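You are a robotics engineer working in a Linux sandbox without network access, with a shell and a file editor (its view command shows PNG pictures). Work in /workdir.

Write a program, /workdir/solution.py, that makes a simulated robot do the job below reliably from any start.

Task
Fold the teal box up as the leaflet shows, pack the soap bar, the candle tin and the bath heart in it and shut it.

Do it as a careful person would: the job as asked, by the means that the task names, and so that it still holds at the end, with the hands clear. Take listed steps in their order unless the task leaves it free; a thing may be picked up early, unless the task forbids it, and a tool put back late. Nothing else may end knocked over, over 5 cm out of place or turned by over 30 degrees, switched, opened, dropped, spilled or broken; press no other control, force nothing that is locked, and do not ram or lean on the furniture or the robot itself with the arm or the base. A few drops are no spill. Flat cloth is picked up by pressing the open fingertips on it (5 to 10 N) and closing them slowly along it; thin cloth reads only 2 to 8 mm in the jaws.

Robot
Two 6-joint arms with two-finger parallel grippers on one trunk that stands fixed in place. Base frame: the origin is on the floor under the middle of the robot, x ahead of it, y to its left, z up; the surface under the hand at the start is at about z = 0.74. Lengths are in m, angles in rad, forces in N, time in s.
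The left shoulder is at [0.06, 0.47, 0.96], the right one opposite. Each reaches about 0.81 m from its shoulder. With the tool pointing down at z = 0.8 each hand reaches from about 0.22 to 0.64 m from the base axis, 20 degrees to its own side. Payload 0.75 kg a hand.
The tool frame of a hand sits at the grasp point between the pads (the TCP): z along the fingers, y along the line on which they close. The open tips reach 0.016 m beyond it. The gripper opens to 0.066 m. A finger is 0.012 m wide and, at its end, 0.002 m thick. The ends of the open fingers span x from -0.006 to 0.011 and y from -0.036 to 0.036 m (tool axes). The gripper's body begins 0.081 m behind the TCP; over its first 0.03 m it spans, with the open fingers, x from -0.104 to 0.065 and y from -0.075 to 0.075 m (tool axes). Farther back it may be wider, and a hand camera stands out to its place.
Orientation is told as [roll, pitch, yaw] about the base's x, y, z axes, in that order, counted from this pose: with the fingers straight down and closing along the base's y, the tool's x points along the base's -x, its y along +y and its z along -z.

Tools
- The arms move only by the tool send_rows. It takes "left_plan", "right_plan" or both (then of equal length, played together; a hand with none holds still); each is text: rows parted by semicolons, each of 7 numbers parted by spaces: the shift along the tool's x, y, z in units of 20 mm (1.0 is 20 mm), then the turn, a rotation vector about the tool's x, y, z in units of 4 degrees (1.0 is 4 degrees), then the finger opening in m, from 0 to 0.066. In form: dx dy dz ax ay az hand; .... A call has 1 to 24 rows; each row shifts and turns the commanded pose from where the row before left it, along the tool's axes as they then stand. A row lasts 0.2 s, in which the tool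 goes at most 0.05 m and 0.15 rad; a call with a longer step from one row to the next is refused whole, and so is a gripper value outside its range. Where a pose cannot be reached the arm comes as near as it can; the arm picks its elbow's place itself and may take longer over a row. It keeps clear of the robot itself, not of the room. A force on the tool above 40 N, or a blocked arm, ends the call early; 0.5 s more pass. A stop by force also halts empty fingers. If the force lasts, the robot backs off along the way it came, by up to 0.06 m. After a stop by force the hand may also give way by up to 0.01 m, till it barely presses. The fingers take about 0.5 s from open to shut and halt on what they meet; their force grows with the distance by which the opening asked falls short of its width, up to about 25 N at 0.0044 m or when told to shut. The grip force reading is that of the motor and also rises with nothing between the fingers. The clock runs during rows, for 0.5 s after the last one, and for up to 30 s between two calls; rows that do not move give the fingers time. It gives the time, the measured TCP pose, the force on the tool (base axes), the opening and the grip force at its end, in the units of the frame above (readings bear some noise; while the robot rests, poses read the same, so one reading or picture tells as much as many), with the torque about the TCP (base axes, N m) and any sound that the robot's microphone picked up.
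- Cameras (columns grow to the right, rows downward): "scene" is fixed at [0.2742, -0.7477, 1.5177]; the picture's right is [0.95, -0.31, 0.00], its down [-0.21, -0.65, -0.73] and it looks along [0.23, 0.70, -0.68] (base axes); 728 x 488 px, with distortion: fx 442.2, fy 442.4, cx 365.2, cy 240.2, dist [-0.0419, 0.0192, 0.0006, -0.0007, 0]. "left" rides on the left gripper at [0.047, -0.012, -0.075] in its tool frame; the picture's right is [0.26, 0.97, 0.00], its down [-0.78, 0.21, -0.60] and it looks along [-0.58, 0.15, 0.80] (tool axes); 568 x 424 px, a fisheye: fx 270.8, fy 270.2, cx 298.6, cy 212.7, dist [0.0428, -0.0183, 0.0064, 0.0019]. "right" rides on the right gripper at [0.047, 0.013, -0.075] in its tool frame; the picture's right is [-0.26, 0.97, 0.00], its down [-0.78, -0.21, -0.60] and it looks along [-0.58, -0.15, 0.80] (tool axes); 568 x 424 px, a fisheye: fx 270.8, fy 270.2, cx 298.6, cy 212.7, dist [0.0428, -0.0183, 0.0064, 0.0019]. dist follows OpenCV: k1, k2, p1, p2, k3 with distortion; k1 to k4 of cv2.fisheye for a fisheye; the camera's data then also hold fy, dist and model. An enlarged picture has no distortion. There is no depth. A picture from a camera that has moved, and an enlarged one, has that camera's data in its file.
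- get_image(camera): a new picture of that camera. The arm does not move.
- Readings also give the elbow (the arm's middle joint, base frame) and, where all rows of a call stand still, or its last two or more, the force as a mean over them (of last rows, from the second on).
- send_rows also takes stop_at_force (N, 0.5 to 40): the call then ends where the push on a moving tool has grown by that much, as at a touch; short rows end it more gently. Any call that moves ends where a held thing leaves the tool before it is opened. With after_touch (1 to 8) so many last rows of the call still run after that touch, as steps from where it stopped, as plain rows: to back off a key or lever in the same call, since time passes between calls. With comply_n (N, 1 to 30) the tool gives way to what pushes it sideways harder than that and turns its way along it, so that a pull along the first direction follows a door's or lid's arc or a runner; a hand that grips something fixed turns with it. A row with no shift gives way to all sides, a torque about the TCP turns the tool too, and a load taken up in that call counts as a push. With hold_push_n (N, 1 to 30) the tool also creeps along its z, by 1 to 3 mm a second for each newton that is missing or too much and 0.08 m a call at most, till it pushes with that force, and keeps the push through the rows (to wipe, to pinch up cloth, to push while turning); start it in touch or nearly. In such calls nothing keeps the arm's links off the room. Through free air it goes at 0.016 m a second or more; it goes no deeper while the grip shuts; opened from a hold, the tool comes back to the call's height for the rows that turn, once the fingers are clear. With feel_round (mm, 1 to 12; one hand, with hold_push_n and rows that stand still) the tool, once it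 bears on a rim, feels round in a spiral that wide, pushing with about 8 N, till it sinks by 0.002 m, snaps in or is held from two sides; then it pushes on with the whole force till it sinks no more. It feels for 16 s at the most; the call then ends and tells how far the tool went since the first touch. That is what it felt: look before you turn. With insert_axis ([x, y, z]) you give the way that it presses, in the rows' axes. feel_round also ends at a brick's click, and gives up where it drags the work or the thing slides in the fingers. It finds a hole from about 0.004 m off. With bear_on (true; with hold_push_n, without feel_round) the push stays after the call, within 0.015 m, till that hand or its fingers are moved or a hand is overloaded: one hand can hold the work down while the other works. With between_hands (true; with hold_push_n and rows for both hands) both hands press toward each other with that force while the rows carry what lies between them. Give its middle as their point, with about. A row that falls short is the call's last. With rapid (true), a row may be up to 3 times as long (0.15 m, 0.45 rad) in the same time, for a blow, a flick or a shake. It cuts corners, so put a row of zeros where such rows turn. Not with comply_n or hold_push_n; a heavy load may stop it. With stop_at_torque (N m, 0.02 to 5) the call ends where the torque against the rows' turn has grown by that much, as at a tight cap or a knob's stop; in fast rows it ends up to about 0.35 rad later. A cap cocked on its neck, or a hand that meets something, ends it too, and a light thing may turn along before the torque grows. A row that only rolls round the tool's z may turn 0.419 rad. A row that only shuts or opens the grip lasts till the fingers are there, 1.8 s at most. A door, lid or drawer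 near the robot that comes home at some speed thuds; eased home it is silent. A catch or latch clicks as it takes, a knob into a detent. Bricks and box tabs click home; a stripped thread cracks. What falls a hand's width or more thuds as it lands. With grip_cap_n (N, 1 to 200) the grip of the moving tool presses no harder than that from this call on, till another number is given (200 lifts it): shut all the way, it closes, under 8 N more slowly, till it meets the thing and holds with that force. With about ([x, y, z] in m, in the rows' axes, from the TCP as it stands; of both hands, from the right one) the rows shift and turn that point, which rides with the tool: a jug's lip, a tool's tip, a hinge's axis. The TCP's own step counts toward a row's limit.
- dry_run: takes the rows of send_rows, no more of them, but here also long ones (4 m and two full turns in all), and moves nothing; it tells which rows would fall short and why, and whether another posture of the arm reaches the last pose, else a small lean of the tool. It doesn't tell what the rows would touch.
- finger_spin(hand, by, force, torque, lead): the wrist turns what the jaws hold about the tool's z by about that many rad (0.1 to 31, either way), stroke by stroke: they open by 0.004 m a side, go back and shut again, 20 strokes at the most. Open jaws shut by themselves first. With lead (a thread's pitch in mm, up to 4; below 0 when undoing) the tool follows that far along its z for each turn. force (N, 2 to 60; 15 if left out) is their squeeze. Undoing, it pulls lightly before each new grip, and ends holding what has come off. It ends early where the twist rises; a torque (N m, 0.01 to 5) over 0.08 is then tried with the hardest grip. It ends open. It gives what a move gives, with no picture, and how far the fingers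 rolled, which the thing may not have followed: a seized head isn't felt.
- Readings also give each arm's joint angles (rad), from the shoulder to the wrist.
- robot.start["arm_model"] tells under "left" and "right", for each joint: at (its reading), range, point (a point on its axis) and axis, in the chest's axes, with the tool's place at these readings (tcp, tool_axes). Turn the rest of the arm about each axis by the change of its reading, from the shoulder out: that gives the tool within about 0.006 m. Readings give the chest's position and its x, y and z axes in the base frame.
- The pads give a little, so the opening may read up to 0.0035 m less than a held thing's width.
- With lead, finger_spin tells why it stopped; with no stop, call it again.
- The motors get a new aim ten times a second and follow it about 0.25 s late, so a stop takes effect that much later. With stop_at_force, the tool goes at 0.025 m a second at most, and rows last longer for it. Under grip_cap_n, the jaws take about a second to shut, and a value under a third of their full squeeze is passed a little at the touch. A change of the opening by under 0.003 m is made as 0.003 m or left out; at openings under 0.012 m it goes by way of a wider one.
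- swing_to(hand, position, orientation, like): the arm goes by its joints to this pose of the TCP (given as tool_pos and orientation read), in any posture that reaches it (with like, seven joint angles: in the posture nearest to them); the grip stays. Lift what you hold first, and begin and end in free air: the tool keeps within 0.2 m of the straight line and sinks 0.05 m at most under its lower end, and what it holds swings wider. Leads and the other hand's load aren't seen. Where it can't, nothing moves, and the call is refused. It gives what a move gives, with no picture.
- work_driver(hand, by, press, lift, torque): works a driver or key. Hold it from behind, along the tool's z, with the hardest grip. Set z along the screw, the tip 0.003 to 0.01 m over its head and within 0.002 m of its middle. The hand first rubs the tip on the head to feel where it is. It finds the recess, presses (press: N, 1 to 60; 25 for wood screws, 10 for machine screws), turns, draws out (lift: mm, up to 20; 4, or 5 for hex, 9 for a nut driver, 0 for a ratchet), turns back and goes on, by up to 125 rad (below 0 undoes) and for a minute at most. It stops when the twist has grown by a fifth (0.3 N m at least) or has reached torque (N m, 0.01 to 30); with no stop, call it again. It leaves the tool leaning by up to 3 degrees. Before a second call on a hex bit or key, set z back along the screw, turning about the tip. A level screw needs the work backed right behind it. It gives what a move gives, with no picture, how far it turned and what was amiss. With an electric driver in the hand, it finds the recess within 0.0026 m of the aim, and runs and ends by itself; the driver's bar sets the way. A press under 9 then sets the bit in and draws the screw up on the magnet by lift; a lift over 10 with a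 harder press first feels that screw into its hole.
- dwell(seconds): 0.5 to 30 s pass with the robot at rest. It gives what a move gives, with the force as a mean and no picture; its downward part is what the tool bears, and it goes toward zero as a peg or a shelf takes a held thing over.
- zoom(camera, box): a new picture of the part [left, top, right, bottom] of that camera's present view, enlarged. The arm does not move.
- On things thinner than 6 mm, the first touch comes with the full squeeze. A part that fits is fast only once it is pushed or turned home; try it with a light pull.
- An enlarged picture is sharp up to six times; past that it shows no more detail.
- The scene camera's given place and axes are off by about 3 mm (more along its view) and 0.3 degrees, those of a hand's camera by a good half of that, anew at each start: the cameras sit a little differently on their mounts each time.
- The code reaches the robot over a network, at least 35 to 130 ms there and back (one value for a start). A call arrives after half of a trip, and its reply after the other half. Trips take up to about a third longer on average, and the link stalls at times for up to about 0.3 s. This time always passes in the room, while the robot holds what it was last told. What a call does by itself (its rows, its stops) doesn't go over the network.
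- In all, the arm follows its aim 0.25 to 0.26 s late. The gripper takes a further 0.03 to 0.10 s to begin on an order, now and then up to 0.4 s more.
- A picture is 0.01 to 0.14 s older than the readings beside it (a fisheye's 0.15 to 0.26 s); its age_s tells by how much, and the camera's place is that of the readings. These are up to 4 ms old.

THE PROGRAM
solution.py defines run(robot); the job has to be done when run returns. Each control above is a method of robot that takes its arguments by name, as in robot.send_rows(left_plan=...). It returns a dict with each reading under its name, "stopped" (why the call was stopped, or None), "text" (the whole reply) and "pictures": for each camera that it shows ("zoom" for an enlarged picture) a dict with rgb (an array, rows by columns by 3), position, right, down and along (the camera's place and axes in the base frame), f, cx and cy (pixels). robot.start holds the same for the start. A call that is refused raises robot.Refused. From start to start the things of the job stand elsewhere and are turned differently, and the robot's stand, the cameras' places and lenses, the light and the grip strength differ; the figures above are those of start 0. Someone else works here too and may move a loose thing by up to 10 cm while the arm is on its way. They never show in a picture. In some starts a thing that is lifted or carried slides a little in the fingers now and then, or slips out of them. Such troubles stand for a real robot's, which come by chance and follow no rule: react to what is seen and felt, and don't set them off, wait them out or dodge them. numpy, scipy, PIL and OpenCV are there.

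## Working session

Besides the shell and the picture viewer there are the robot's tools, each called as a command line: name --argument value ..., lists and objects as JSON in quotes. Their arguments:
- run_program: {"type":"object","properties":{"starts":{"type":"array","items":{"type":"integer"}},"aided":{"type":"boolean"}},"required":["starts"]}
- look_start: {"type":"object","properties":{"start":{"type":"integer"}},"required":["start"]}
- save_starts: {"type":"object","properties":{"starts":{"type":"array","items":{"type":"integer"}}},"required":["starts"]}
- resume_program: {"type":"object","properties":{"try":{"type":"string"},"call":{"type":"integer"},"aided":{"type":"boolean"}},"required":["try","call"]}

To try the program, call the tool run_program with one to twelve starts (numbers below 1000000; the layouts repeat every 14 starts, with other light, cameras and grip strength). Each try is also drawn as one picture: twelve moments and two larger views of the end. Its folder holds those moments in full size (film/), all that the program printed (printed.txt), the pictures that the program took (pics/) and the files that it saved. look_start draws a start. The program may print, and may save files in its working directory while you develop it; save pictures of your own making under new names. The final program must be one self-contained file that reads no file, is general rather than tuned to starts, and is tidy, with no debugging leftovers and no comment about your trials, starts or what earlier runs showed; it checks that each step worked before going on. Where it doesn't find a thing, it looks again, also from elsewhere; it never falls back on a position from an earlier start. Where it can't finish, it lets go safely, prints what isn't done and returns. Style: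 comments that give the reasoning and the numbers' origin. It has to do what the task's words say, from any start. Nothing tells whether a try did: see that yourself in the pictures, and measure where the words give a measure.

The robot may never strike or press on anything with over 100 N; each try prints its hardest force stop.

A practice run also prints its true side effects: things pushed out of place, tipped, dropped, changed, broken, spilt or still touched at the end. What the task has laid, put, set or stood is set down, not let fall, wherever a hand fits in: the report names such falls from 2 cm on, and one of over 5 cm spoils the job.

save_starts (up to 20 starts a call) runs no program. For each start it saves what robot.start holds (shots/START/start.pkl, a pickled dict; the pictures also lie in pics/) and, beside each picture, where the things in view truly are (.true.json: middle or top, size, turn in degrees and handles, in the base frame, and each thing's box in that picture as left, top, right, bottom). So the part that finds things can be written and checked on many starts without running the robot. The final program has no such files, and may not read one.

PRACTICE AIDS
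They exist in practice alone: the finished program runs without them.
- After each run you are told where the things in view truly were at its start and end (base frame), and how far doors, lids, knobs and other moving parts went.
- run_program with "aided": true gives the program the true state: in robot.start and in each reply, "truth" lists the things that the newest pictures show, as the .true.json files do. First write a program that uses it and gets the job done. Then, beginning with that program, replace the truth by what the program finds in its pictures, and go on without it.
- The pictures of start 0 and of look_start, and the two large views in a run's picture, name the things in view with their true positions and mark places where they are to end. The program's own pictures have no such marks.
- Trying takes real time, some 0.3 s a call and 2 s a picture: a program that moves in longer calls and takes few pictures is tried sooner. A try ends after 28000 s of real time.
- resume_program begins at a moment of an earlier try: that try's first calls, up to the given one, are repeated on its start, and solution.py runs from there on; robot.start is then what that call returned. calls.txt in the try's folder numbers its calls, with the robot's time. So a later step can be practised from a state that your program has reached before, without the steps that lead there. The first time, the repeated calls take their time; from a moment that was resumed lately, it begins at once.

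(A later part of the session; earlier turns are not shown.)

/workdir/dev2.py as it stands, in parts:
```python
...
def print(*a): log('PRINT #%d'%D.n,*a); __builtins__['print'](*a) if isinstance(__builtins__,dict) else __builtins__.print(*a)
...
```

```bash
cd /workdir; sed -n 1428,1847p solution.py
```

```text
# ---------------------------------------------------------------- what the hands do

HOLD = 22                      # N on the box, enough to keep it still against a fold
GENTLE, FULL = 12, 200         # grip limits: for a single board or a gift, and none
GRIP_HEIGHT = 0.004            # of the fingertips over a gift's underside
FRONT = ('front', 'top', 'inner')


class Hands(Watcher):
    """The single operations. Each says in `expected` what it should do to the creases, for the next look to check."""

    def __init__(self, rig):
        super().__init__(rig)
        self.pried = Counter()      # tries at each panel
        self.lifted = Counter()     # since it was last swept: 1 for each pry that slipped, 3 for one that held
        self.slid = None            # goal, start and aim of the last slide
        self.rolled = 0             # how often the front wall has been rolled
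        self.pressed = 0            # and after which of those times it was last pressed

    def let_up(self, *hands):
        """Straight up from where the hands truly are, so that a push does not turn into a drag."""
        self.rig.move({hand: self.arms[hand].tool().opened(self.arms[hand].goal().gap).above(0.08) for hand in hands},
                      speed=0.2, learn=False)

    # ------------------------------------------------------------ holding and sliding

    def holding(self, spot, R, force=HOLD, box=None):
        point = (box or self.box).at(*spot, 1.5) + UP * corner_drop(R)
        return tip_at(point, R).pushing(point, -UP * force)

    def holds(self, hand, spots):
        """Options for pressing shut fingers on one of some spots, the first being the best."""
        return [Option(dislike + 0.1 * k, [self.holding(spot, R)], (spot, R))
                for k, spot in enumerate(spots) for dislike, R in finger_ways(hand, self.box.at(*spot))]

    def slide(self, goal):
        """A fingertip on the floor and one on the lid: rubber grips card better than card grips the table."""
        start, weights = self.box.pose, np.square([1, 1, 0.12])     # the fingertips are 0.12 m from their middle
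        aim = goal
        if self.slid and np.allclose(self.slid[0], goal):
            # The fingertips slip a little. Aim beyond the goal as much as the last slide fell short, within bounds.
            done, tried = start - self.slid[1], self.slid[2] - self.slid[1]
            share = np.clip(done * weights @ tried / (tried * weights @ tried + 1e-9), 0.4, 1)
            aim = goal + np.clip((goal - start) * (1 / share - 1), [-0.025, -0.025, -0.15], [0.012, 0.025, 0.15])
        boxes = [self.box.placed(pose) for pose in np.linspace(start, aim, 5)]
        hands = self.front_hand, self.lid_hand
        spots = ([('floor', u, v) for u in (0, -40, 40) for v in (-30, 20)],
                 [('lid', u, v) for u in (0, -40, 40) for v in (200, 260)] + [('back', -65 * self.near, 120)])
        options = [[Option(x.dislike, [self.holding(*x.choice, 0, box) for box in boxes[::4]], x.choice)
                    for x in self.holds(hand, places)] for hand, places in zip(hands, spots)]
        paths = {hand: [self.holding(*choice, 8, box) for box in boxes]
                 for hand, choice in zip(hands, self.best_pair(hands[0], *options, touch=PANELS, helper_touch=PANELS))}
        self.approach({hand: path[0].above(0.07) for hand, path in paths.items()})
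        self.rig.move({hand: path[0].above(0.003) for hand, path in paths.items()})
        self.rig.move({hand: path[0] for hand, path in paths.items()})
        self.box, self.slid = self.box.placed(goal), (goal.copy(), start, aim)
        # The table drags with about 2.5 N a hand, which would leave the soft arms a centimetre behind.
        self.rig.move({hand: [pose.pushing(pose.p, 2.5 * unit(path[-1].p - path[0].p)) for pose in path[1:]]
                       for hand, path in paths.items()}, speed=0.05, rest=1)
        self.let_up(*hands)

    def shift_tray(self, goal):
        """Once the front wall is locked, it makes a handle."""
        hand, boxes = self.front_hand, [self.box.placed(pose) for pose in np.linspace(self.box.pose, goal, 3)]
        options = []
        for u, lean, flip in itertools.product((0, 45, -45), LEANS, (1, -1)):
            path = [tip_at(box.at('floor', u, -88, 33), closing(box.axes('floor')[:, 1], lean, flip), 0.04)
                    for box in boxes]
            options.append(Option(abs(lean) / 60, path, path))
        path = self.best(hand, options, touch=PANELS)
        self.approach({hand: path[0].above(0.07)})
        self.rig.move({hand: path[0]})
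        self.rig.move({hand: path[0].opened(0)}, rest=4, cap=GENTLE)
        self.move_packed(boxes[-1])
        self.rig.move({hand: [pose.opened(0) for pose in path]}, speed=0.05, rest=1, learn=False)
        self.rig.move({hand: path[-1]}, rest=2, learn=False)
        self.let_up(hand)

    # ------------------------------------------------------------ flat panels

    def pry(self, hand, name, places, roll=36):
        """Lift the edge of a flat panel, under which no finger fits.

        One finger presses on the board just inside the crease, the other closes on the panel's cut edge; rolling the
        hand about the first finger then levers the panel up, and it stays at about 15 degrees.
        """
        depth = depth_of(name) + (depth_of('inner') - 0.003 if name == 'top' else 0)     # the tabs do not count
        span = min(depth + 0.011, 0.060)
        wide, tight = min(OPEN, span + 0.008), span - 0.008
        # The outer finger has to be lower by the board's thickness, or 3 degrees. The hand's true tilt is known to
        # about a degree, so further tries vary it.
        tilt = (3, 3, 2, 3.7)[self.pried[name] % 4]

        def pose(choice, angle, height, gap, inner=0, outer=0):
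            along, lean, flip = choice
            crease, out, _ = self.box.crease(name, along)
            c, s = cos_sin(angle - tilt)
            inward = -out * c - UP * s
            R = closing(inward, lean, flip)
            point = np.r_[crease[:2], TABLE + 2 * HALF + height + corner_drop(R, -inward)] + out * (depth - span)
            return tip_at(point, R, gap, -inward).pushing(point, -UP * inner).pushing(point - inward * gap, -UP * outer)

        options = [Option(dislike, [pose(way, angle, 0, wide) for angle in (0, roll / 2, roll)], way)
                   for dislike, way in grip_ways(places, 20)]
        choice = self.best(hand, options, touch=(name, 'inner'), avoid=[self.arms[other(hand)].goal()])
        self.approach({hand: pose(choice, 0, 0.07, wide)})
        self.expected = {'top': 2, 'inner': 13} if name == 'top' else {name: 15}
        # Each short call lets the arm learn its sag, as the finger has to meet an edge only 3 mm high.
        for height in (0.006, 0.003, 0.002):
            self.rig.move({hand: pose(choice, 0, height, wide)})
        self.pried[name] += 1
        self.rig.move({hand: pose(choice, 0, 0, wide, 19, 3)}, speed=0.02)
        # The fingertip's very end grips poorly, so squeeze as hard as the friction under the other finger allows.
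        self.rig.move({hand: pose(choice, 0, 0, span, 23, 3).opened(tight)}, rest=4, cap=18)
        width = self.arms[hand].width
        self.rig.move({hand: [pose(choice, x, 0, width - 0.002 * x / roll, 25).opened(tight)
                              for x in np.linspace(3, roll, 8)]}, spin=0.25, rest=2)
        # Jaws that have closed in have slipped off the edge. That leaves a few degrees, from which a second go holds.
        self.lifted[name] += 1 if self.arms[hand].width < width - 0.0055 else 3
        width = self.arms[hand].width
        release = [pose(choice, roll, 0, width, 8).opened(tight), pose(choice, roll, 0.002, width + 0.003, 3),
                   pose(choice, roll, 0.02, wide), pose(choice, roll, 0.07, wide)]
        self.rig.move({hand: release}, speed=0.2, learn=False)

    def sweeping(self, name, choice, angles):
        """The pad of the outer finger behind a panel at each of these angles, the jaws open."""
        along, lean, flip = choice
        crease, out, up = self.box.crease(name, along)
        R, depth, path = closing(out, lean, flip, -up), depth_of(name), []
        for angle in angles:
            c, s = cos_sin(angle)
            radial, behind = out * c + up * s, out * s - up * c
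            if angle < 90:      # the panel's edge rides on the pad
                edge = crease + radial * depth + behind * HALF
                point = edge - up * min(0.013 - 0.004 * angle / 90, edge[2] - TABLE - 0.002 - corner_drop(R))
            else:               # the fingertip rides on the panel
                point = crease + radial * (depth - 0.009) + behind * HALF - up * corner_drop(R) * c
            # Towards the end a side wall needs more force, as it carries its ears down on to the blank.
            force = np.interp(angle, [110, 142, 158], [5, 11, 20]) if 'side' in name else 5
            # At first it is friction that lifts the edge, for which the pad has to press on it.
            path.append(tip_at(point, R, OPEN, -out)
                        .pushing(point, -behind * force - out * np.interp(angle, [20, 50], [5, 0])))
        return path

    def sweep(self, name, places, spots, peak, rest):
        """Fold a pried panel over to `peak`, from where it springs back to about `rest`."""
        hand, helper, start = self.lid_hand, self.front_hand, self.box[name] if self.box[name] > 40 else 13
        crease, out, _ = self.box.crease(name)
        options = [Option(dislike, self.sweeping(name, way, [5, 70, 110, peak]), way)
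                   for dislike, way in grip_ways(places, 60)]
        choice, held = self.best_pair(hand, options, self.holds(helper, spots), self.box.folded({name: 90}), (name,))
        path, hold = self.sweeping(name, choice, np.r_[start:peak - 5:12, peak]), self.holding(*held)
        first = path[0].slack().moved(out * 0.008)
        self.approach({hand: first.above(0.06), helper: hold.above(0.07)})
        self.expected, self.lifted[name] = {name: rest}, 0
        self.rig.move({hand: first, helper: hold.above(0.003)})
        self.rig.move({hand: first, helper: hold})
        # A wing has to stay just past square, or it lands on the side wall; a second's hold sees to that.
        self.rig.move({hand: path}, speed=0.06, rest=6 if 'wing' in name else 2)
        if 'side' in name:
            self.expected.update({end + name[-1]: -40 for end in ('front ear', 'back ear')})
            # The ears resist, so go by the angle that the finger has truly reached.
            for more in range(3, 19, 3):
                offset, force = self.arms[hand].tip(-out) - crease, np.linalg.norm(self.arms[hand].force)
                if np.degrees(np.arctan2(offset[2], offset @ out)) > peak + 6 or force > 28:
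                    break
                self.rig.move({hand: self.sweeping(name, choice, [peak + more])}, speed=0.03, rest=1)
            self.rig.wait(4)     # held for a while, a crease keeps about 8 degrees more
        back = [pose.slack() for pose in self.sweeping(name, choice, [peak - 15, 120, 100, 80])]
        clear = back[-1].moved(out * 0.012)
        self.rig.move({hand: back + [clear, clear.above(0.04)]}, learn=False)
        self.let_up(helper)

    def fold_ear(self, name):
        """Shut fingers circle the ear's crease, while the other hand pinches the side wall and presses it down."""
        hand = self.front_hand if 'front' in name else self.lid_hand
        helper, side, end = other(hand), 'side' + name[-1], -1 if 'front' in name else 1
        crease, out, inward = self.box.folded({side: 90}).crease(name)
        start, peak = self.box[name] - 35, 160 if self.box[name] > 55 else 149

        def arc(R, angles):
            path = []
            for angle in angles:
                c, s = cos_sin(angle)
                point = crease + UP * 0.02 + 0.042 * (out * c + inward * s)
                force = (inward * c - out * s) * 6 * np.clip(angle / 70, 0, 1)
                path.append(Pose(point - R[:, 0] * TIP_X, R).pushing(point, force))
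            return path

        def brace(along, lean, flip):
            point, across, _ = self.box.crease(side, along)
            R = closing(across, lean, flip)
            point = point + UP * (HALF + corner_drop(R))
            return tip_at(point, R).pushing(point, -UP * HOLD)

        options = [Option(dislike, arc(R, np.linspace(start, peak, 5)), R)
                   for dislike, R in finger_ways(hand, crease, (0, 10, 20, 30))]
        braces = [(abs(lean) / 80 + 0.15 * k, brace(-end * along, lean, flip))
                  for k, along in enumerate((10, 30, 50)) for lean in LEANS for flip in (1, -1)]
        R, hold = self.best_pair(hand, options, [Option(dislike, [x.opened(0.034)], x) for dislike, x in braces],
                                 None, (name, side), (side,))
        path, astride = arc(R, np.linspace(start, peak, 14)), hold.opened(0.034).above(0.004)
        self.approach({hand: path[0].above(0.04), helper: astride.above(0.07)})
        self.expected = {name: 92}
        self.rig.move({hand: path[0], helper: astride})
        self.rig.move({helper: hold.above(0.003)}, rest=2, cap=15)
        self.rig.move({helper: hold})
        self.rig.move({hand: path}, speed=0.07, rest=4)
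        back = [pose.slack() for pose in arc(R, (peak - 24, 95, 60))]
        self.rig.move({hand: back + [back[-1].above(0.05)]}, speed=0.12, learn=False)
        self.rig.move({helper: astride}, learn=False, cap=FULL)
        self.let_up(helper)

    # ------------------------------------------------------------ the double front wall

    def ploughing(self, choice, steps, slope=35):
        """The outer finger, sloped like a wedge, at (mm out from the front crease, mm high, push)."""
        along, _, flip = choice
        crease, out, _ = self.box.crease('front', along)
        c, s = cos_sin(slope)
        inward = -out * c + UP * s
        R = closing(inward, 0, flip)
        points = [(crease + out * far / 1000 + UP * (high / 1000 - HALF + corner_drop(R, inward)), push)
                  for far, high, push in steps]
        return [tip_at(point, R, OPEN, inward).pushing(point, -out * push) for point, push in points]

    def rolling(self, choice, angles):
        """The inner finger turns the inner wall over by these angles, while the outer one backs the front wall."""
        along, lean, flip = choice
        crease, out, _ = self.box.crease('front', along)
        path = []
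        for angle in angles:
            turned = max(angle, 20)
            (c, s), (c2, s2) = cos_sin(turned), cos_sin(turned / 2)
            # Of two creases only 7 mm apart the weaker would take the whole fold. Pushed close by them, the first
            # has much the longer lever, and folds until it meets the ears; then the second follows.
            lever = np.interp(angle, [30, 120, 150, 180], [0.010, 0.018, 0.034, 0.044])
            point = (crease + UP * depth_of('front') + depth_of('top') * (UP * c2 - out * s2)
                     + lever * (UP * c - out * s) + HALF * (out * c + UP * s))
            # The raised wall has sprung back by half, so the finger starts well outside.
            point += (out * 0.08 - UP * 0.014) * (turned - angle) / 20
            c, s = cos_sin(np.interp(angle, [60, 90, 120, 150], [52, 35, 15, 0]))
            inward = -out * c + UP * s
            gap = 0.036 if angle <= 60 else ((crease - point) @ out + HALF) / c
            pose = tip_at(point, closing(inward, lean * np.clip((angle - 75) / 75, 0, 1), flip), gap, -inward)
            push = np.interp(angle, [20, 60, 90, 120, 150, 180], [0, 6, 13, 13, 8, 6])
            path.append(pose.opened(gap - np.interp(angle, [100, 150], [0, 0.003]))
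                        .pushing(point, -UP * push - out * 5 * (angle > 0)))
        return path

    @staticmethod
    def across(ridge, R, force=0):
        """Leaning fingers laid over the top of a wall."""
        return tip_at(ridge + unit(R[:, 2] * [1, 1, 0]) * 0.011, R).pushing(ridge, -UP * force)

    def roll_front(self):
        """Raise the front wall, roll its inner half over the ears and press the tabs into their slots."""
        hand, helper = self.front_hand, self.lid_hand
        out, along = self.box.crease('front')[1], 45 * self.near
        done, chain = self.box.folded(dict.fromkeys(FRONT, 90)), FRONT + ('front earL', 'front earR')
        plough = [(119, 1, 0), (101, 1, 2), (97, 12, 3), (89, 24, 4), (45, 27, 6), (20, 36, 8), (1.5, 42, 9)]

        def whole(choice):
            return self.ploughing(choice, plough[::2]) + self.rolling(choice, [0, 60, 120, 180])

        options = [Option(self.cost(hand, Option(abs(lean) / 100, whole((along, lean, flip)), None), done, chain),
                          self.rolling((along, lean, flip), [180]), (along, lean, flip))
                   for lean in range(-30, 31, 5) for flip in (1, -1)]
        ridges = [self.box.at('floor', -u * self.near, -88, 55) for u in (45, 65)]
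        pressers = [Option(dislike, [self.across(ridge, R)], (ridge, R))
                    for ridge in ridges for dislike, R in flat_ways(out, [30, -30] if self.rolled % 2 else [0])]
        choice, presser = self.best_pair(hand, options, pressers, done, chain, chain + ('sideL', 'sideR'))
        spots = [('floor', along, v) for v in (40, 55, 20)]
        hold = self.holding(*self.best(helper, self.holds(helper, spots), done, avoid=whole(choice)))
        parts = [self.rolling(choice, angles) for angles in ((0, 20, 40, 60), (75, 90), (105, 120), (135, 150))]
        flat = self.box['front'] < 25
        if self.box['top'] + self.box['inner'] > 70:
            # A roll that has not locked hangs half open over the ears: raise it from behind, and go on from there.
            parts[:2] = [self.ploughing(choice, [(75, 25, 0), (25, 30, 4), (1.5, 38, 6)], 52)]
        first = self.ploughing(choice, plough)[0] if flat else parts[0][0]
        self.approach({hand: first.above(0.06), helper: hold.above(0.07)})
        self.expected, self.lifted['top'] = {'front': 90, 'top': 85, 'inner': 95}, 0
        self.rig.move({hand: first, helper: hold.above(0.003)})
        self.rig.move({hand: first, helper: hold})
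        if flat:
            self.rig.move({hand: self.ploughing(choice, plough)}, speed=0.08, rest=3)
            back = self.ploughing(choice, [(25, 40, 0), (60, 50, 0), (100, 75, 0), (140, 75, 0)])
            self.rig.move({hand: back + [parts[0][0].moved(out * 0.01 + UP * 0.03), parts[0][0]]}, learn=False, rest=2)
        self.rig.clicks, self.rolled = 0, self.rolled + 1
        for part in parts:
            self.rig.move({hand: part}, speed=0.05, rest=2, cap=FULL)
        self.seat_tabs(self.rolling(choice, [180])[0].slack(), *presser)

    def seat_tabs(self, pose, ridge, R):
        """Pinch the two walls together, low down, so that the tabs slide over the floor and click into their slots."""
        hand, helper = self.front_hand, self.lid_hand
        crease, out, _ = self.box.crease('front')

        def pinch(gap, pull, inward=0.):
            pinching = pose.moved(-out * inward).opened(gap).pushing(pose.p, -UP * pull)
            self.rig.move({hand: pinching}, rest=5, learn=False)

        pinch(0.028, 4, inward=0.009)
        for _ in range(3):
            pinch(0, 0)
            if self.arms[hand].width < 0.01:     # three boards are 9 mm thick
                break
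            pinch(self.arms[hand].width + 0.004, -4)
        self.let_up(helper)
        if not self.rig.clicks:
            # The squeeze carries the tabs just past their slots, so press on the wall's top.
            self.box = self.box.folded(self.expected)
            ridge = ridge + out * ((self.arms[hand].tip() - crease) @ out + 0.0033)
            over = self.across(ridge, R)
            self.travel({helper: over.moved(UP * 0.025 - out * 0.05)})
            self.rig.move({helper: [over.moved(UP * 0.012 - out * 0.02), over.above(0.008)]})
            # That may pin the tabs to the floor. Easing off lets them creep back, and a pinch drives them over again.
            rising = np.linspace(0, 1, 8)
            strokes = (rising, 0.0135), (1 - rising, 0.0135), (rising, 0)
            for force, (shares, gap) in itertools.product((14, 24, 18), strokes):
                if not self.rig.clicks:
                    self.rig.move({helper: [self.across(ridge, R, force * x) for x in shares]}, rest=2, learn=False)
                    pinch(gap, 0)
            self.let_up(helper)
        # Wide open, as a wall that springs back would wedge itself between the fingers.
        self.rig.move({hand: pose.moved(out * 0.012 + UP * 0.004).opened(OPEN)}, rest=3, cap=FULL, learn=False)
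        self.let_up(hand)

    def clamping(self, force, box):
        """The front hand's fingers laid over the front wall from outside."""
        inward, ridge = -self.box.crease('front')[1], self.box.at('floor', 0, -88, 54)
        poses = [(dislike, self.across(ridge, R, force)) for dislike, R in flat_ways(inward, (0, 45, -45, 90, -90))]
        return self.best(self.front_hand, [Option(dislike, [pose], pose) for dislike, pose in poses], box, FRONT)

    def press_wall(self):
        """For tabs that stand in their slots without a click: from outside, a finger bears right over them."""
        hand, clamp = self.front_hand, self.clamping(26, self.box)
        self.approach({hand: clamp.above(0.06)})
        self.expected, self.pressed = dict.fromkeys(FRONT, 90), self.rolled
        self.rig.move({hand: clamp.above(0.009)})
        self.rig.move({hand: [clamp.slack().towards(clamp, share) for share in np.linspace(0, 1, 8)]}, rest=3)
        self.let_up(hand)

    # ------------------------------------------------------------ back wall and lid

    def lift_lid(self):
        """Pinch the flap and swing the lid up once, so that it stays high enough for a finger to get under it."""
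        hand, helper = self.lid_hand, self.front_hand

        def swing(choice, totals, gap):
            # The back wall's crease takes two thirds of the swing.
            boxes = [self.box.folded(back=0.65 * total, lid=0.35 * total) for total in totals]
            axes = [closing(box.axes('flap')[:, 2], *choice, -box.axes('flap')[:, 1]) for box in boxes]
            return [tip_at(box.at('flap', 0, 337), R, gap) for box, R in zip(boxes, axes)]

        start, peak = self.box.lid_angle, 60
        options = [Option(abs(lean) / 60, swing((lean, flip), (start, peak / 2, peak), 0.03), (lean, flip))
                   for lean in LEANS for flip in (1, -1)]
        choice, held = self.best_pair(hand, options, self.holds(helper, [('floor', 0, v) for v in (20, 0, -20)]),
                                      None, ('flap',))
        first, hold = swing(choice, [start], 0.03)[0], self.holding(*held)
        self.approach({hand: first.moved(-first.R[:, 2] * 0.05), helper: hold.above(0.08)})
        self.expected = {'back': 12, 'lid': 0}
        self.rig.move({hand: first, helper: hold.above(0.003)})
        self.rig.move({hand: first, helper: hold})
        self.rig.move({hand: first.opened(0)}, rest=5, cap=GENTLE)
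        self.rig.move({hand: swing(choice, np.linspace(start + 5, peak, 8), 0)}, rest=4, learn=False)
        self.rig.move({hand: swing(choice, np.linspace(peak - 8, 20, 5), 0)}, learn=False)
        last = swing(choice, [20], 0.04)[0]
        self.rig.move({hand: last}, rest=3, cap=FULL, learn=False)
        self.rig.move({hand: last.moved(-last.R[:, 2] * 0.05)}, learn=False)
        self.let_up(helper)

    def behind_lid(self, choice, steps, force=2):
        """A fingertip on the outside of the back wall or the lid, at each (back wall's angle, lid's angle, v)."""
        path = []
        for back, lid, v in steps:
            box, name = self.box.folded(back=back, lid=lid), 'lid' if v > 142.6 else 'back'
            normal, lean = box.axes(name)[:, 2], np.interp(back + lid, [110, 180], [58, 40])
            R = pointing(choice[0], lean, choice[1])
            point = box.at(name, 0, v, -1.5) - normal * 0.0052 * abs(normal @ R[:, 0])
            path.append(tip_at(point, R).pushing(point, normal * force))
        return path

    @staticmethod
    def rising(start, end):
        """Steps between two angles of the lid to the table: the back wall rises first, then the lid tips over."""
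        totals = np.linspace(start, end, 12)
        backs = np.interp(totals, [0, 55, 110], [0, 36, 90])
        # Under a low lid the hand fits only at its end; later the finger slides in, to make room for the other.
        return list(zip(backs, totals - backs, np.interp(totals, [112, 145], [298, 215])))

    def push_lid(self, steps, rolls):
        """Push back wall and lid through these steps, with the other hand clamping the front wall."""
        hand, helper = self.lid_hand, self.front_hand
        ahead = self.box.crease('front')[1]
        ways = [(aside, (compass(ahead) + aside, roll)) for aside in range(-30, 31, 15) for roll in rolls]
        choice = self.best(hand, [Option(abs(aside) / 100, self.behind_lid(way, steps), way) for aside, way in ways],
                           Box(self.box.pose))
        path, clamp = self.behind_lid(choice, steps), self.clamping(18, self.box.folded(back=90, lid=62))
        away = path[0].moved(-ahead * 0.06)
        self.approach({hand: away.above(0.06 if away.p[2] < TABLE + 0.1 else 0), helper: clamp.above(0.06)})
        self.expected = {'back': 36, 'lid': 7}
        self.rig.move({hand: away, helper: clamp.above(0.006)})
        self.rig.move({helper: clamp}, rest=1)
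        for first in range(0, len(path), 3):
            self.rig.move({hand: path[first:first + 3]})
            if self.arms[hand].lag() > 0.018:
                raise Trouble('something is in the way of the lid')
        return choice, clamp

    def raise_back(self):
        choice, _ = self.push_lid(self.rising(self.box.lid_angle - 5, 112), (0, 90, -90))
        self.rig.wait(4)
        back = self.behind_lid(choice, self.rising(105, 45), 0)
        self.rig.move({self.lid_hand: back + [back[-1].moved(self.box.axes('floor')[:, 1] * 0.05)]}, learn=False)
        self.let_up(self.front_hand)
```

```bash
cd /workdir; python3 - <<'E'
from PIL import Image
import glob, numpy as np, cv2
W=Image.new('RGB',(1800,800))
im=cv2.cvtColor(cv2.imread('runs/081_start139/pics/000_scene.png'),cv2.COLOR_BGR2RGB)
H=cv2.getPerspectiveTransform(np.float32([[122,116],[296,42],[358,175],[220,282]]),np.float32([[0,0],[900,0],[900,800],[0,800]]))
W.paste(Image.fromarray(cv2.warpPerspective(im,H,(900,800),flags=cv2.INTER_CUBIC)),(0,0))
im=cv2.cvtColor(cv2.imread('runs/081_start138/pics/000_scene.png'),cv2.COLOR_BGR2RGB); print(im.shape)
k=im.shape[1]/728
H=cv2.getPerspectiveTransform(np.float32([[513,134],[648,268],[533,367],[441,231]])*np.float32([k,im.shape[0]/488]),np.float32([[0,0],[900,0],[900,800],[0,800]]))
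W.paste(Image.fromarray(cv2.warpPerspective(im,H,(900,800),flags=cv2.INTER_CUBIC)),(900,0))
W.save('pics/s.png')
E
```

```text
(488, 728, 3)
```

View /workdir/pics/s.png

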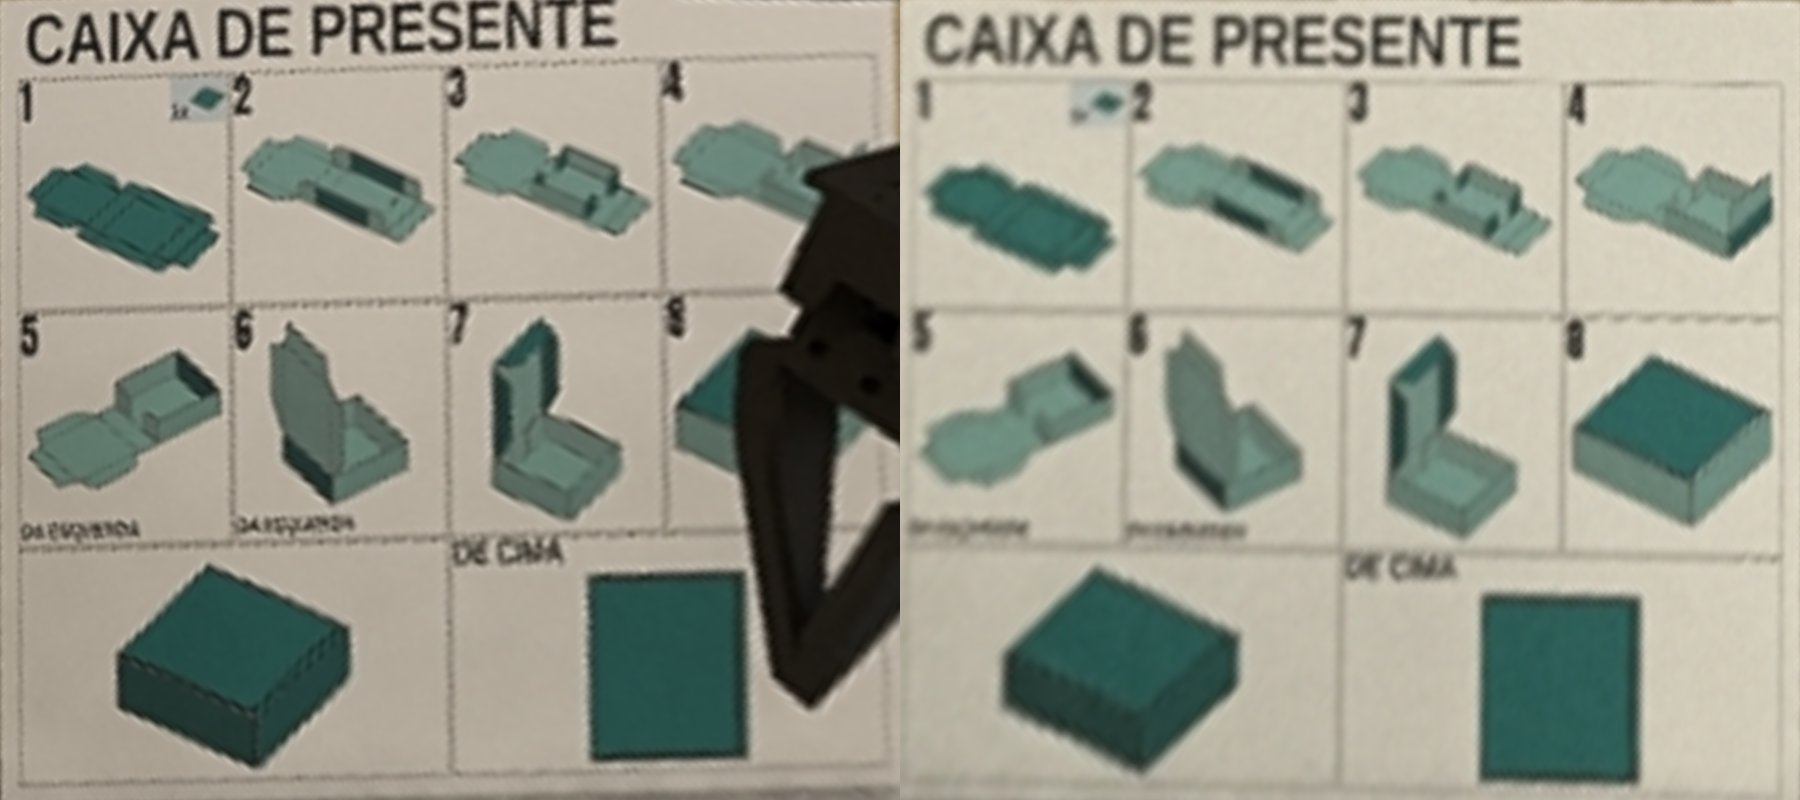

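```bash
cd /workdir; cp solution.py final_081.py; ls new; diff -rq new new_081; cat build2.py dev2.py ed.py; ls -t exp | head -3; cat exp/h3.py; cat ends.py | head -40
```

```text
a_geometry.py
b_motion.py
c_vision.py
d_planning.py
d_watching.py
e_hands.py
f_job.py
"""build2.py [final] [cp=FILE] [stop=STEP] [extra=FILE]"""
import sys,base64,glob
a=dict(x.split('=') if '=' in x else (x,1) for x in sys.argv[1:])
s='\n\n'.join(open(f).read().strip('\n')+'\n' for f in sorted(glob.glob('/workdir/new/[a-f]_*.py')))
if 'final' not in a:
    s+=open('/workdir/dev2.py').read()+'STATE=%r\nSTOP=%r\n'%([base64.b64encode(open(x,'rb').read()) for x in a['cp'].split(',')] if 'cp' in a else None,a.get('stop'))
    if 'extra' in a: s+=open(a['extra']).read()
compile(s,'solution.py','exec'); open(a.get('out','/workdir/solution.py'),'w').write(s)


# ======== development hooks (not part of the final program)
import base64, sys, os, pickle, types, time, traceback, zlib
np.set_printoptions(precision=1, suppress=True, linewidth=220)
NAMES={'teal box':'floor','teal box lid':'lid','teal box inner wall':'inner','teal box back wall':'back','teal box front wall':'front','teal box wall top':'top','teal box right side':'sideR','teal box left side':'sideL','teal box right lid wing':'wingR','teal box left lid wing':'wingL','teal box right front ear':'front earR','teal box left front ear':'front earL','teal box right back ear':'back earR','teal box left back ear':'back earL','teal box lid flap':'flap'}
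_mod=types.ModuleType('solmod'); sys.modules['solmod']=_mod
for _c in (Pose,Box,Chain,Row,Arm,Rig,Find,Leaflet,Job,View,Sighting,Place): _c.__module__='solmod'; setattr(_mod,_c.__name__,_c)
class D: n=0; t=0.; truth={}; job=None; saving=True; oracle=False; sense={}
def log(*a,f='log.txt'):
    s=' '.join(str(x) for x in a)+'\n'
    open(f,'a').write(s)
    if f=='log.txt': open('moves.txt','a').write('== '+s)
def short(n): return n.replace('front ear','fe').replace('back ear','be').replace('side','s').replace('wing','w')
def who(k=2):
    fr=sys._getframe(k); return '%s:%d'%(fr.f_code.co_name,fr.f_lineno)
def print(*a): log('PRINT #%d'%D.n,*a); __builtins__['print'](*a) if isinstance(__builtins__,dict) else __builtins__.print(*a)
def wrap_method(cls,name):
    def deco(f):
        old=getattr(cls,name); setattr(cls,name,lambda *a,**k: f(old,*a,**k)); return f
    return deco
@wrap_method(Rig,'call')
def _(old,self,tool,**k):
    class Spy:
        Refused=self.robot.Refused
        def __getattr__(s,name):
            def f(**kk):
                D.n+=1; r=getattr(rb,name)(**kk); D.t=r.get('time',D.t); D.reply=r
                D.truth.update({t['name']:dict(t,n=D.n) for t in r.get('truth') or [] if 'pictures' in r and r['pictures']})
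                D.now={NAMES[t['name']]:t['now'] for t in r.get('truth') or [] if 'now' in t and t['name'] in NAMES}
                for line in r['text'].split('\n'):
                    if line.startswith('heard'): log('   #%d'%D.n,line[:110],f='moves.txt' if 'click' in line else 'log.txt')
                if 'command' in r['text'] and not r.get('stopped'): log('   #%d text:'%D.n,[l[:260] for l in r['text'].split('\n') if 'command' in l])
                if r.get('stopped'): log('   #%d stop:'%D.n,r['stopped'][:130],f='moves.txt')
                return r
            return f
    rb=self.robot; self.robot=Spy()
    try: return old(self,tool,**k)
    finally: self.robot=rb
@wrap_method(Rig,'move')
def _(old,self,paths,*a,**k):
    w=who(3)
    try: old(self,paths,*a,**k)
    finally:
        s=''
        for h in paths:
            arm=self.arms[h]; b=D.job.box; tip=arm.tip()
            s+=' | %s uvz %s err %s F %s w %.1f sq %.0f'%(h[0],np.r_[b.local(tip),(tip[2]-TABLE)*1000].round().astype(int),((arm.tool().p-arm.goal().p)*1000).round().astype(int),arm.force.round().astype(int),arm.width*1000,arm.squeeze)
        log('#%d %s'%(D.n,w)+s,*['%s %.0f'%(short(n),D.now[n]) for n in D.job.expected if n in D.now],f='moves.txt')
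@wrap_method(Rig,'picture')
def _(old,self,name):
    v=old(self,name); v.n=D.n
    if D.saving:
        p=D.reply['pictures'][name]
        pickle.dump(dict(pic=dict(p,rgb=cv2.imencode('.png',p['rgb'])[1]),name=name,camera=tuple(v.camera[:2]),q=getattr(v,'q',None),lens=getattr(v,'lens',None),truth=D.reply.get('truth'),box=(D.job.box.pose,D.job.box.angles),leaflet=D.job.leaflet,width=self.arms[name].width if name!='scene' else 0,by=who(4)),open('v%04d_%s.pkl'%(D.n,name[0]),'wb'))
    return v
def tight(job,hand,path,*a,**k):
    m=job.margins(hand,path,*a,**k); return ' '.join('%s=%.2f'%(n.replace(' ','_'),x) for n,x in m.items() if x<0.35),min(m.values())
@wrap_method(Planner,'best')
def _(old,self,hand,options,*a,**k):
    c=old(self,hand,options,*a,**k); o=[x for x in options if x.choice is c][0]; s,m=tight(self,hand,o.path,*a,**k)
    if s: log('   plan',who(3),hand[0],s,f='log.txt' if m<0.1 else 'moves.txt')
    return c
@wrap_method(Planner,'best_pair')
def _(old,self,hand,options,helpers,box=None,touch=(),helper_touch=()):
    a,b=old(self,hand,options,helpers,box,touch,helper_touch); A=[x for x in options if x.choice is a][0]; B=[x for x in helpers if x.choice is b][0]
    for h,o,t,av in ((hand,A,touch,B.path),(other(hand),B,helper_touch,None)):
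        s,m=tight(self,h,o.path,box,t,av)
        if s: log('   plan',who(3),h[0],s,f='log.txt' if m<0.1 else 'moves.txt')
    return a,b
@wrap_method(Hands,'plan_carry')
def _(old,self,name,*a):
    r=old(self,name,*a); s,m=tight(self,r[1],r[2:],touch=(name,),avoid=[self.arms[other(r[1])].goal()])
    if s and who(3).startswith('carry'): log('   plan',who(3),r[1][0],s,f='log.txt' if m<0.1 else 'moves.txt')
    return r
@wrap_method(Planner,'route')
def _(old,self,goals,held=0.):
    lack,legs=old(self,goals,held)
    if lack>0.002 or len(legs)>1: log('   route',who(4),'lack %.1f legs %d'%(lack*1000,len(legs)),f='log.txt' if lack>0.004 else 'moves.txt')
    return lack,legs
@wrap_method(Hands,'drag')
def _(old,self,name,spot): log('   drag',name,self.gifts[name].point[:2]*1000,spot[:2]*1000); old(self,name,spot)
_wrongness=wrongness
def wrongness(views,box,*a):
    w=0. if D.oracle else _wrongness(views,box,*a); c=who()
    if not c.startswith('badness'): log('   #%d wrongness %.3f'%(D.n,w),who(3),f='log.txt' if w>0.008 else 'moves.txt')
    return w
@wrap_method(Job,'track')
def _(old,self,*a):
    box,w=old(self,*a); D.wrong=w
    if w>0.025: log('   #%d track wrong %.3f'%(D.n,w))
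    return box,w
def truth_of_box(box,T):
    N={NAMES[n]:t for n,t in T.items() if n in NAMES}; B=box.folded({n:t['now'] for n,t in N.items() if 'now' in t})
    names=[n for n in N if not n.startswith('wing')]
    if len(names)<3: return None,N
    mid=lambda n:(PANELS[n].outline.min(0)+PANELS[n].outline.max(0))*500
    A=np.array([B.local(B.at(n,*mid(n)[:2]))/1000 for n in names]); Bt=np.array([N[n]['centre'][:2] for n in names])
    a,b=A-A.mean(0),Bt-Bt.mean(0); yaw=np.arctan2((a[:,0]*b[:,1]-a[:,1]*b[:,0]).sum(),(a*b).sum())
    return B.placed(np.r_[Bt.mean(0)-turn(UP*yaw)[:2,:2]@A.mean(0),yaw]),N
def gifts_line(job,T):
    return ' '.join('%s(%.0f,%.0f)%s'%(n.split()[0],*f.point[:2]*1000,'e%.0f'%(1000*np.linalg.norm(f.point[:2]-T[n]['centre'][:2])) if n in T else '') for n,f in job.gifts.items())
@wrap_method(Job,'look')
def _(old,self):
    ex=dict(self.expected); before=self.box; n0=D.n; D.wrong=0; old(self)
    T={k:t for k,t in D.truth.items() if t['n']>n0}; B,N=truth_of_box(self.box,T); b=self.box
    s='  look #%d %.0fs (%.0f,%.0f,%.1f) w%.3f'%(D.n,D.t,*b.pose[:2]*1000,np.degrees(b.pose[2]),D.wrong)
    if B: s+=' e(%.0f,%.0f,%.1f)'%(*(b.pose-B.pose)[:2]*1000,np.degrees(wrap(b.pose[2]-B.pose[2])))
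    for n in PANELS:
        if n in ex or abs(b[n]-before[n])>6 or (B and abs(b[n]-B[n])>7 and not (self.locked and n in LOCKED)): s+=' %s %.0f'%(short(n),b[n])+('/%.0f'%B[n] if B and n in N else '')
    key={n:f.point for n,f in self.gifts.items()}
    if key.keys()!=D.sense.keys() or any(np.linalg.norm(key[n]-D.sense[n])>0.012 for n in key) or any(n in T and np.linalg.norm(key[n][:2]-T[n]['centre'][:2])>0.012 for n in key): s+=' '+gifts_line(self,T); D.sense=key
    log(s)
@wrap_method(Job,'attempt')
def _(old,self,action,*a):
    if D.saving and self.lid_hand:
        rb=self.rig.robot; self.rig.robot=None; t=self.table; self.table=(t/CELL).clip(0,255).astype(np.uint8)
        open('cp%04d.pkl'%D.n,'wb').write(zlib.compress(pickle.dumps((self,D.n)))); self.rig.robot=rb; self.table=t
    log('#%d'%D.n,self.steps()[len(self.finished)].name if self.lid_hand else '',getattr(action,'__name__','').replace('<lambda>',''),*[x if isinstance(x,str) else x*[1000,1000,57.3] for x in a if isinstance(x,(str,np.ndarray))])
    c=time.process_time(); old(self,action,*a)
    log('   cpu %.1f'%(time.process_time()-c),f='moves.txt')
    if STOP and STOP in self.finished+[self.steps()[len(self.finished)].name]*bool(self.steps()[len(self.finished)].done()): raise SystemExit
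@wrap_method(Job,'calibrate')
def _(old,self,views):
    old(self,views)
    if D.oracle: return
    for h,a in self.arms.items(): log('  ',h,'off',np.degrees(a.offset),'mount',a.mount[:3]*1000,np.degrees(a.mount[3:]),f='moves.txt')
    log('   leaflet',self.leaflet and '%.0f,%.0f,%.0f'%(*self.leaflet.foot[:2]*1000,compass(self.leaflet.axes[:,0])-90))
_adjust=adjust
def adjust(rig,s):
    b,m=_adjust(rig,s); log('   adjust',len(s),[x.support for x in s],m,f='moves.txt'); return b,m
@wrap_method(Job,'__init__')
def _(old,self,rig): old(self,rig); D.job=self
_run=run
def run(robot):
    D.now={}
    try:
        if STATE:
            job,D.n=min((pickle.loads(zlib.decompress(base64.b64decode(x))) for x in STATE),key=lambda x: sum(np.abs(a.reading.p-robot.start[h+'_tool_pos']).sum() for h,a in x[0].arms.items())); job.rig.robot=robot; job.table=job.table.astype(np.float32)*CELL; D.job=job
            if 'patch' in globals(): patch(job)
            try: job.carry_on(); print('done')
            except Stuck as e: print('stuck',e)
        else: _run(robot)
    except SystemExit: log('stopped on purpose')
    except Exception: log(traceback.format_exc())
    log('end #%d %.0f s'%(D.n,D.t),dict((k,v) for k,v in D.job.count.items() if v>2))
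def sub(p,a,b):
    s=open(p).read(); assert s.count(a)==1,(p,a,s.count(a)); open(p,'w').write(s.replace(a,b))
a,b,c,d,e,f=['/workdir/new/'+x for x in ('a_geometry.py','b_motion.py','c_vision.py','d_planning.py','e_hands.py','f_job.py')]
w='/workdir/new/d_watching.py'
h3.py
h2.py
h1.py
def run(robot):
    j=resume(robot); B=j.box
    def look(**k): j.park('left','right'); sense(j,**k)
    B.ang.update(back=32,lid=8)
    j.shut('right'); look()
"""ends.py run : per start the last hand view before shutting and the last view"""
from view2 import *
import re
rows=[]
for d in sorted(glob.glob('runs/%s_*'%sys.argv[1])):
    n=([int(l[1:].split()[0]) for l in open(d+'/log.txt') if l.startswith('#') and 'shut the lid' in l]+[9999])[0]
    fs=sorted(glob.glob(d+'/v*.pkl')); before=[f for f in fs if int(f.split('/')[-1][1:5])<=n]
    ims=[]
    for f,z in ((before[-3],0.75),(fs[-1],0.79)):
        v=load(f); im=overlay(v,None,True)
        if z>0.76:
            p=v.project(v.box.at('floor',0,0,40)); im=cv2.getRectSubPix(im,(190,142),(float(p[0]),float(p[1])))
        im=cv2.resize(im,(300,224),interpolation=cv2.INTER_AREA); cv2.putText(im,d[-3:],(3,16),0,0.55,(0,0,255),2); ims.append(im)
    rows.append(np.vstack(ims))
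while len(rows)%4: rows.append(rows[0]*0)
cv2.imwrite('pics/s.png',np.vstack([np.hstack(rows[i:i+4]) for i in range(0,len(rows),4)]))
```

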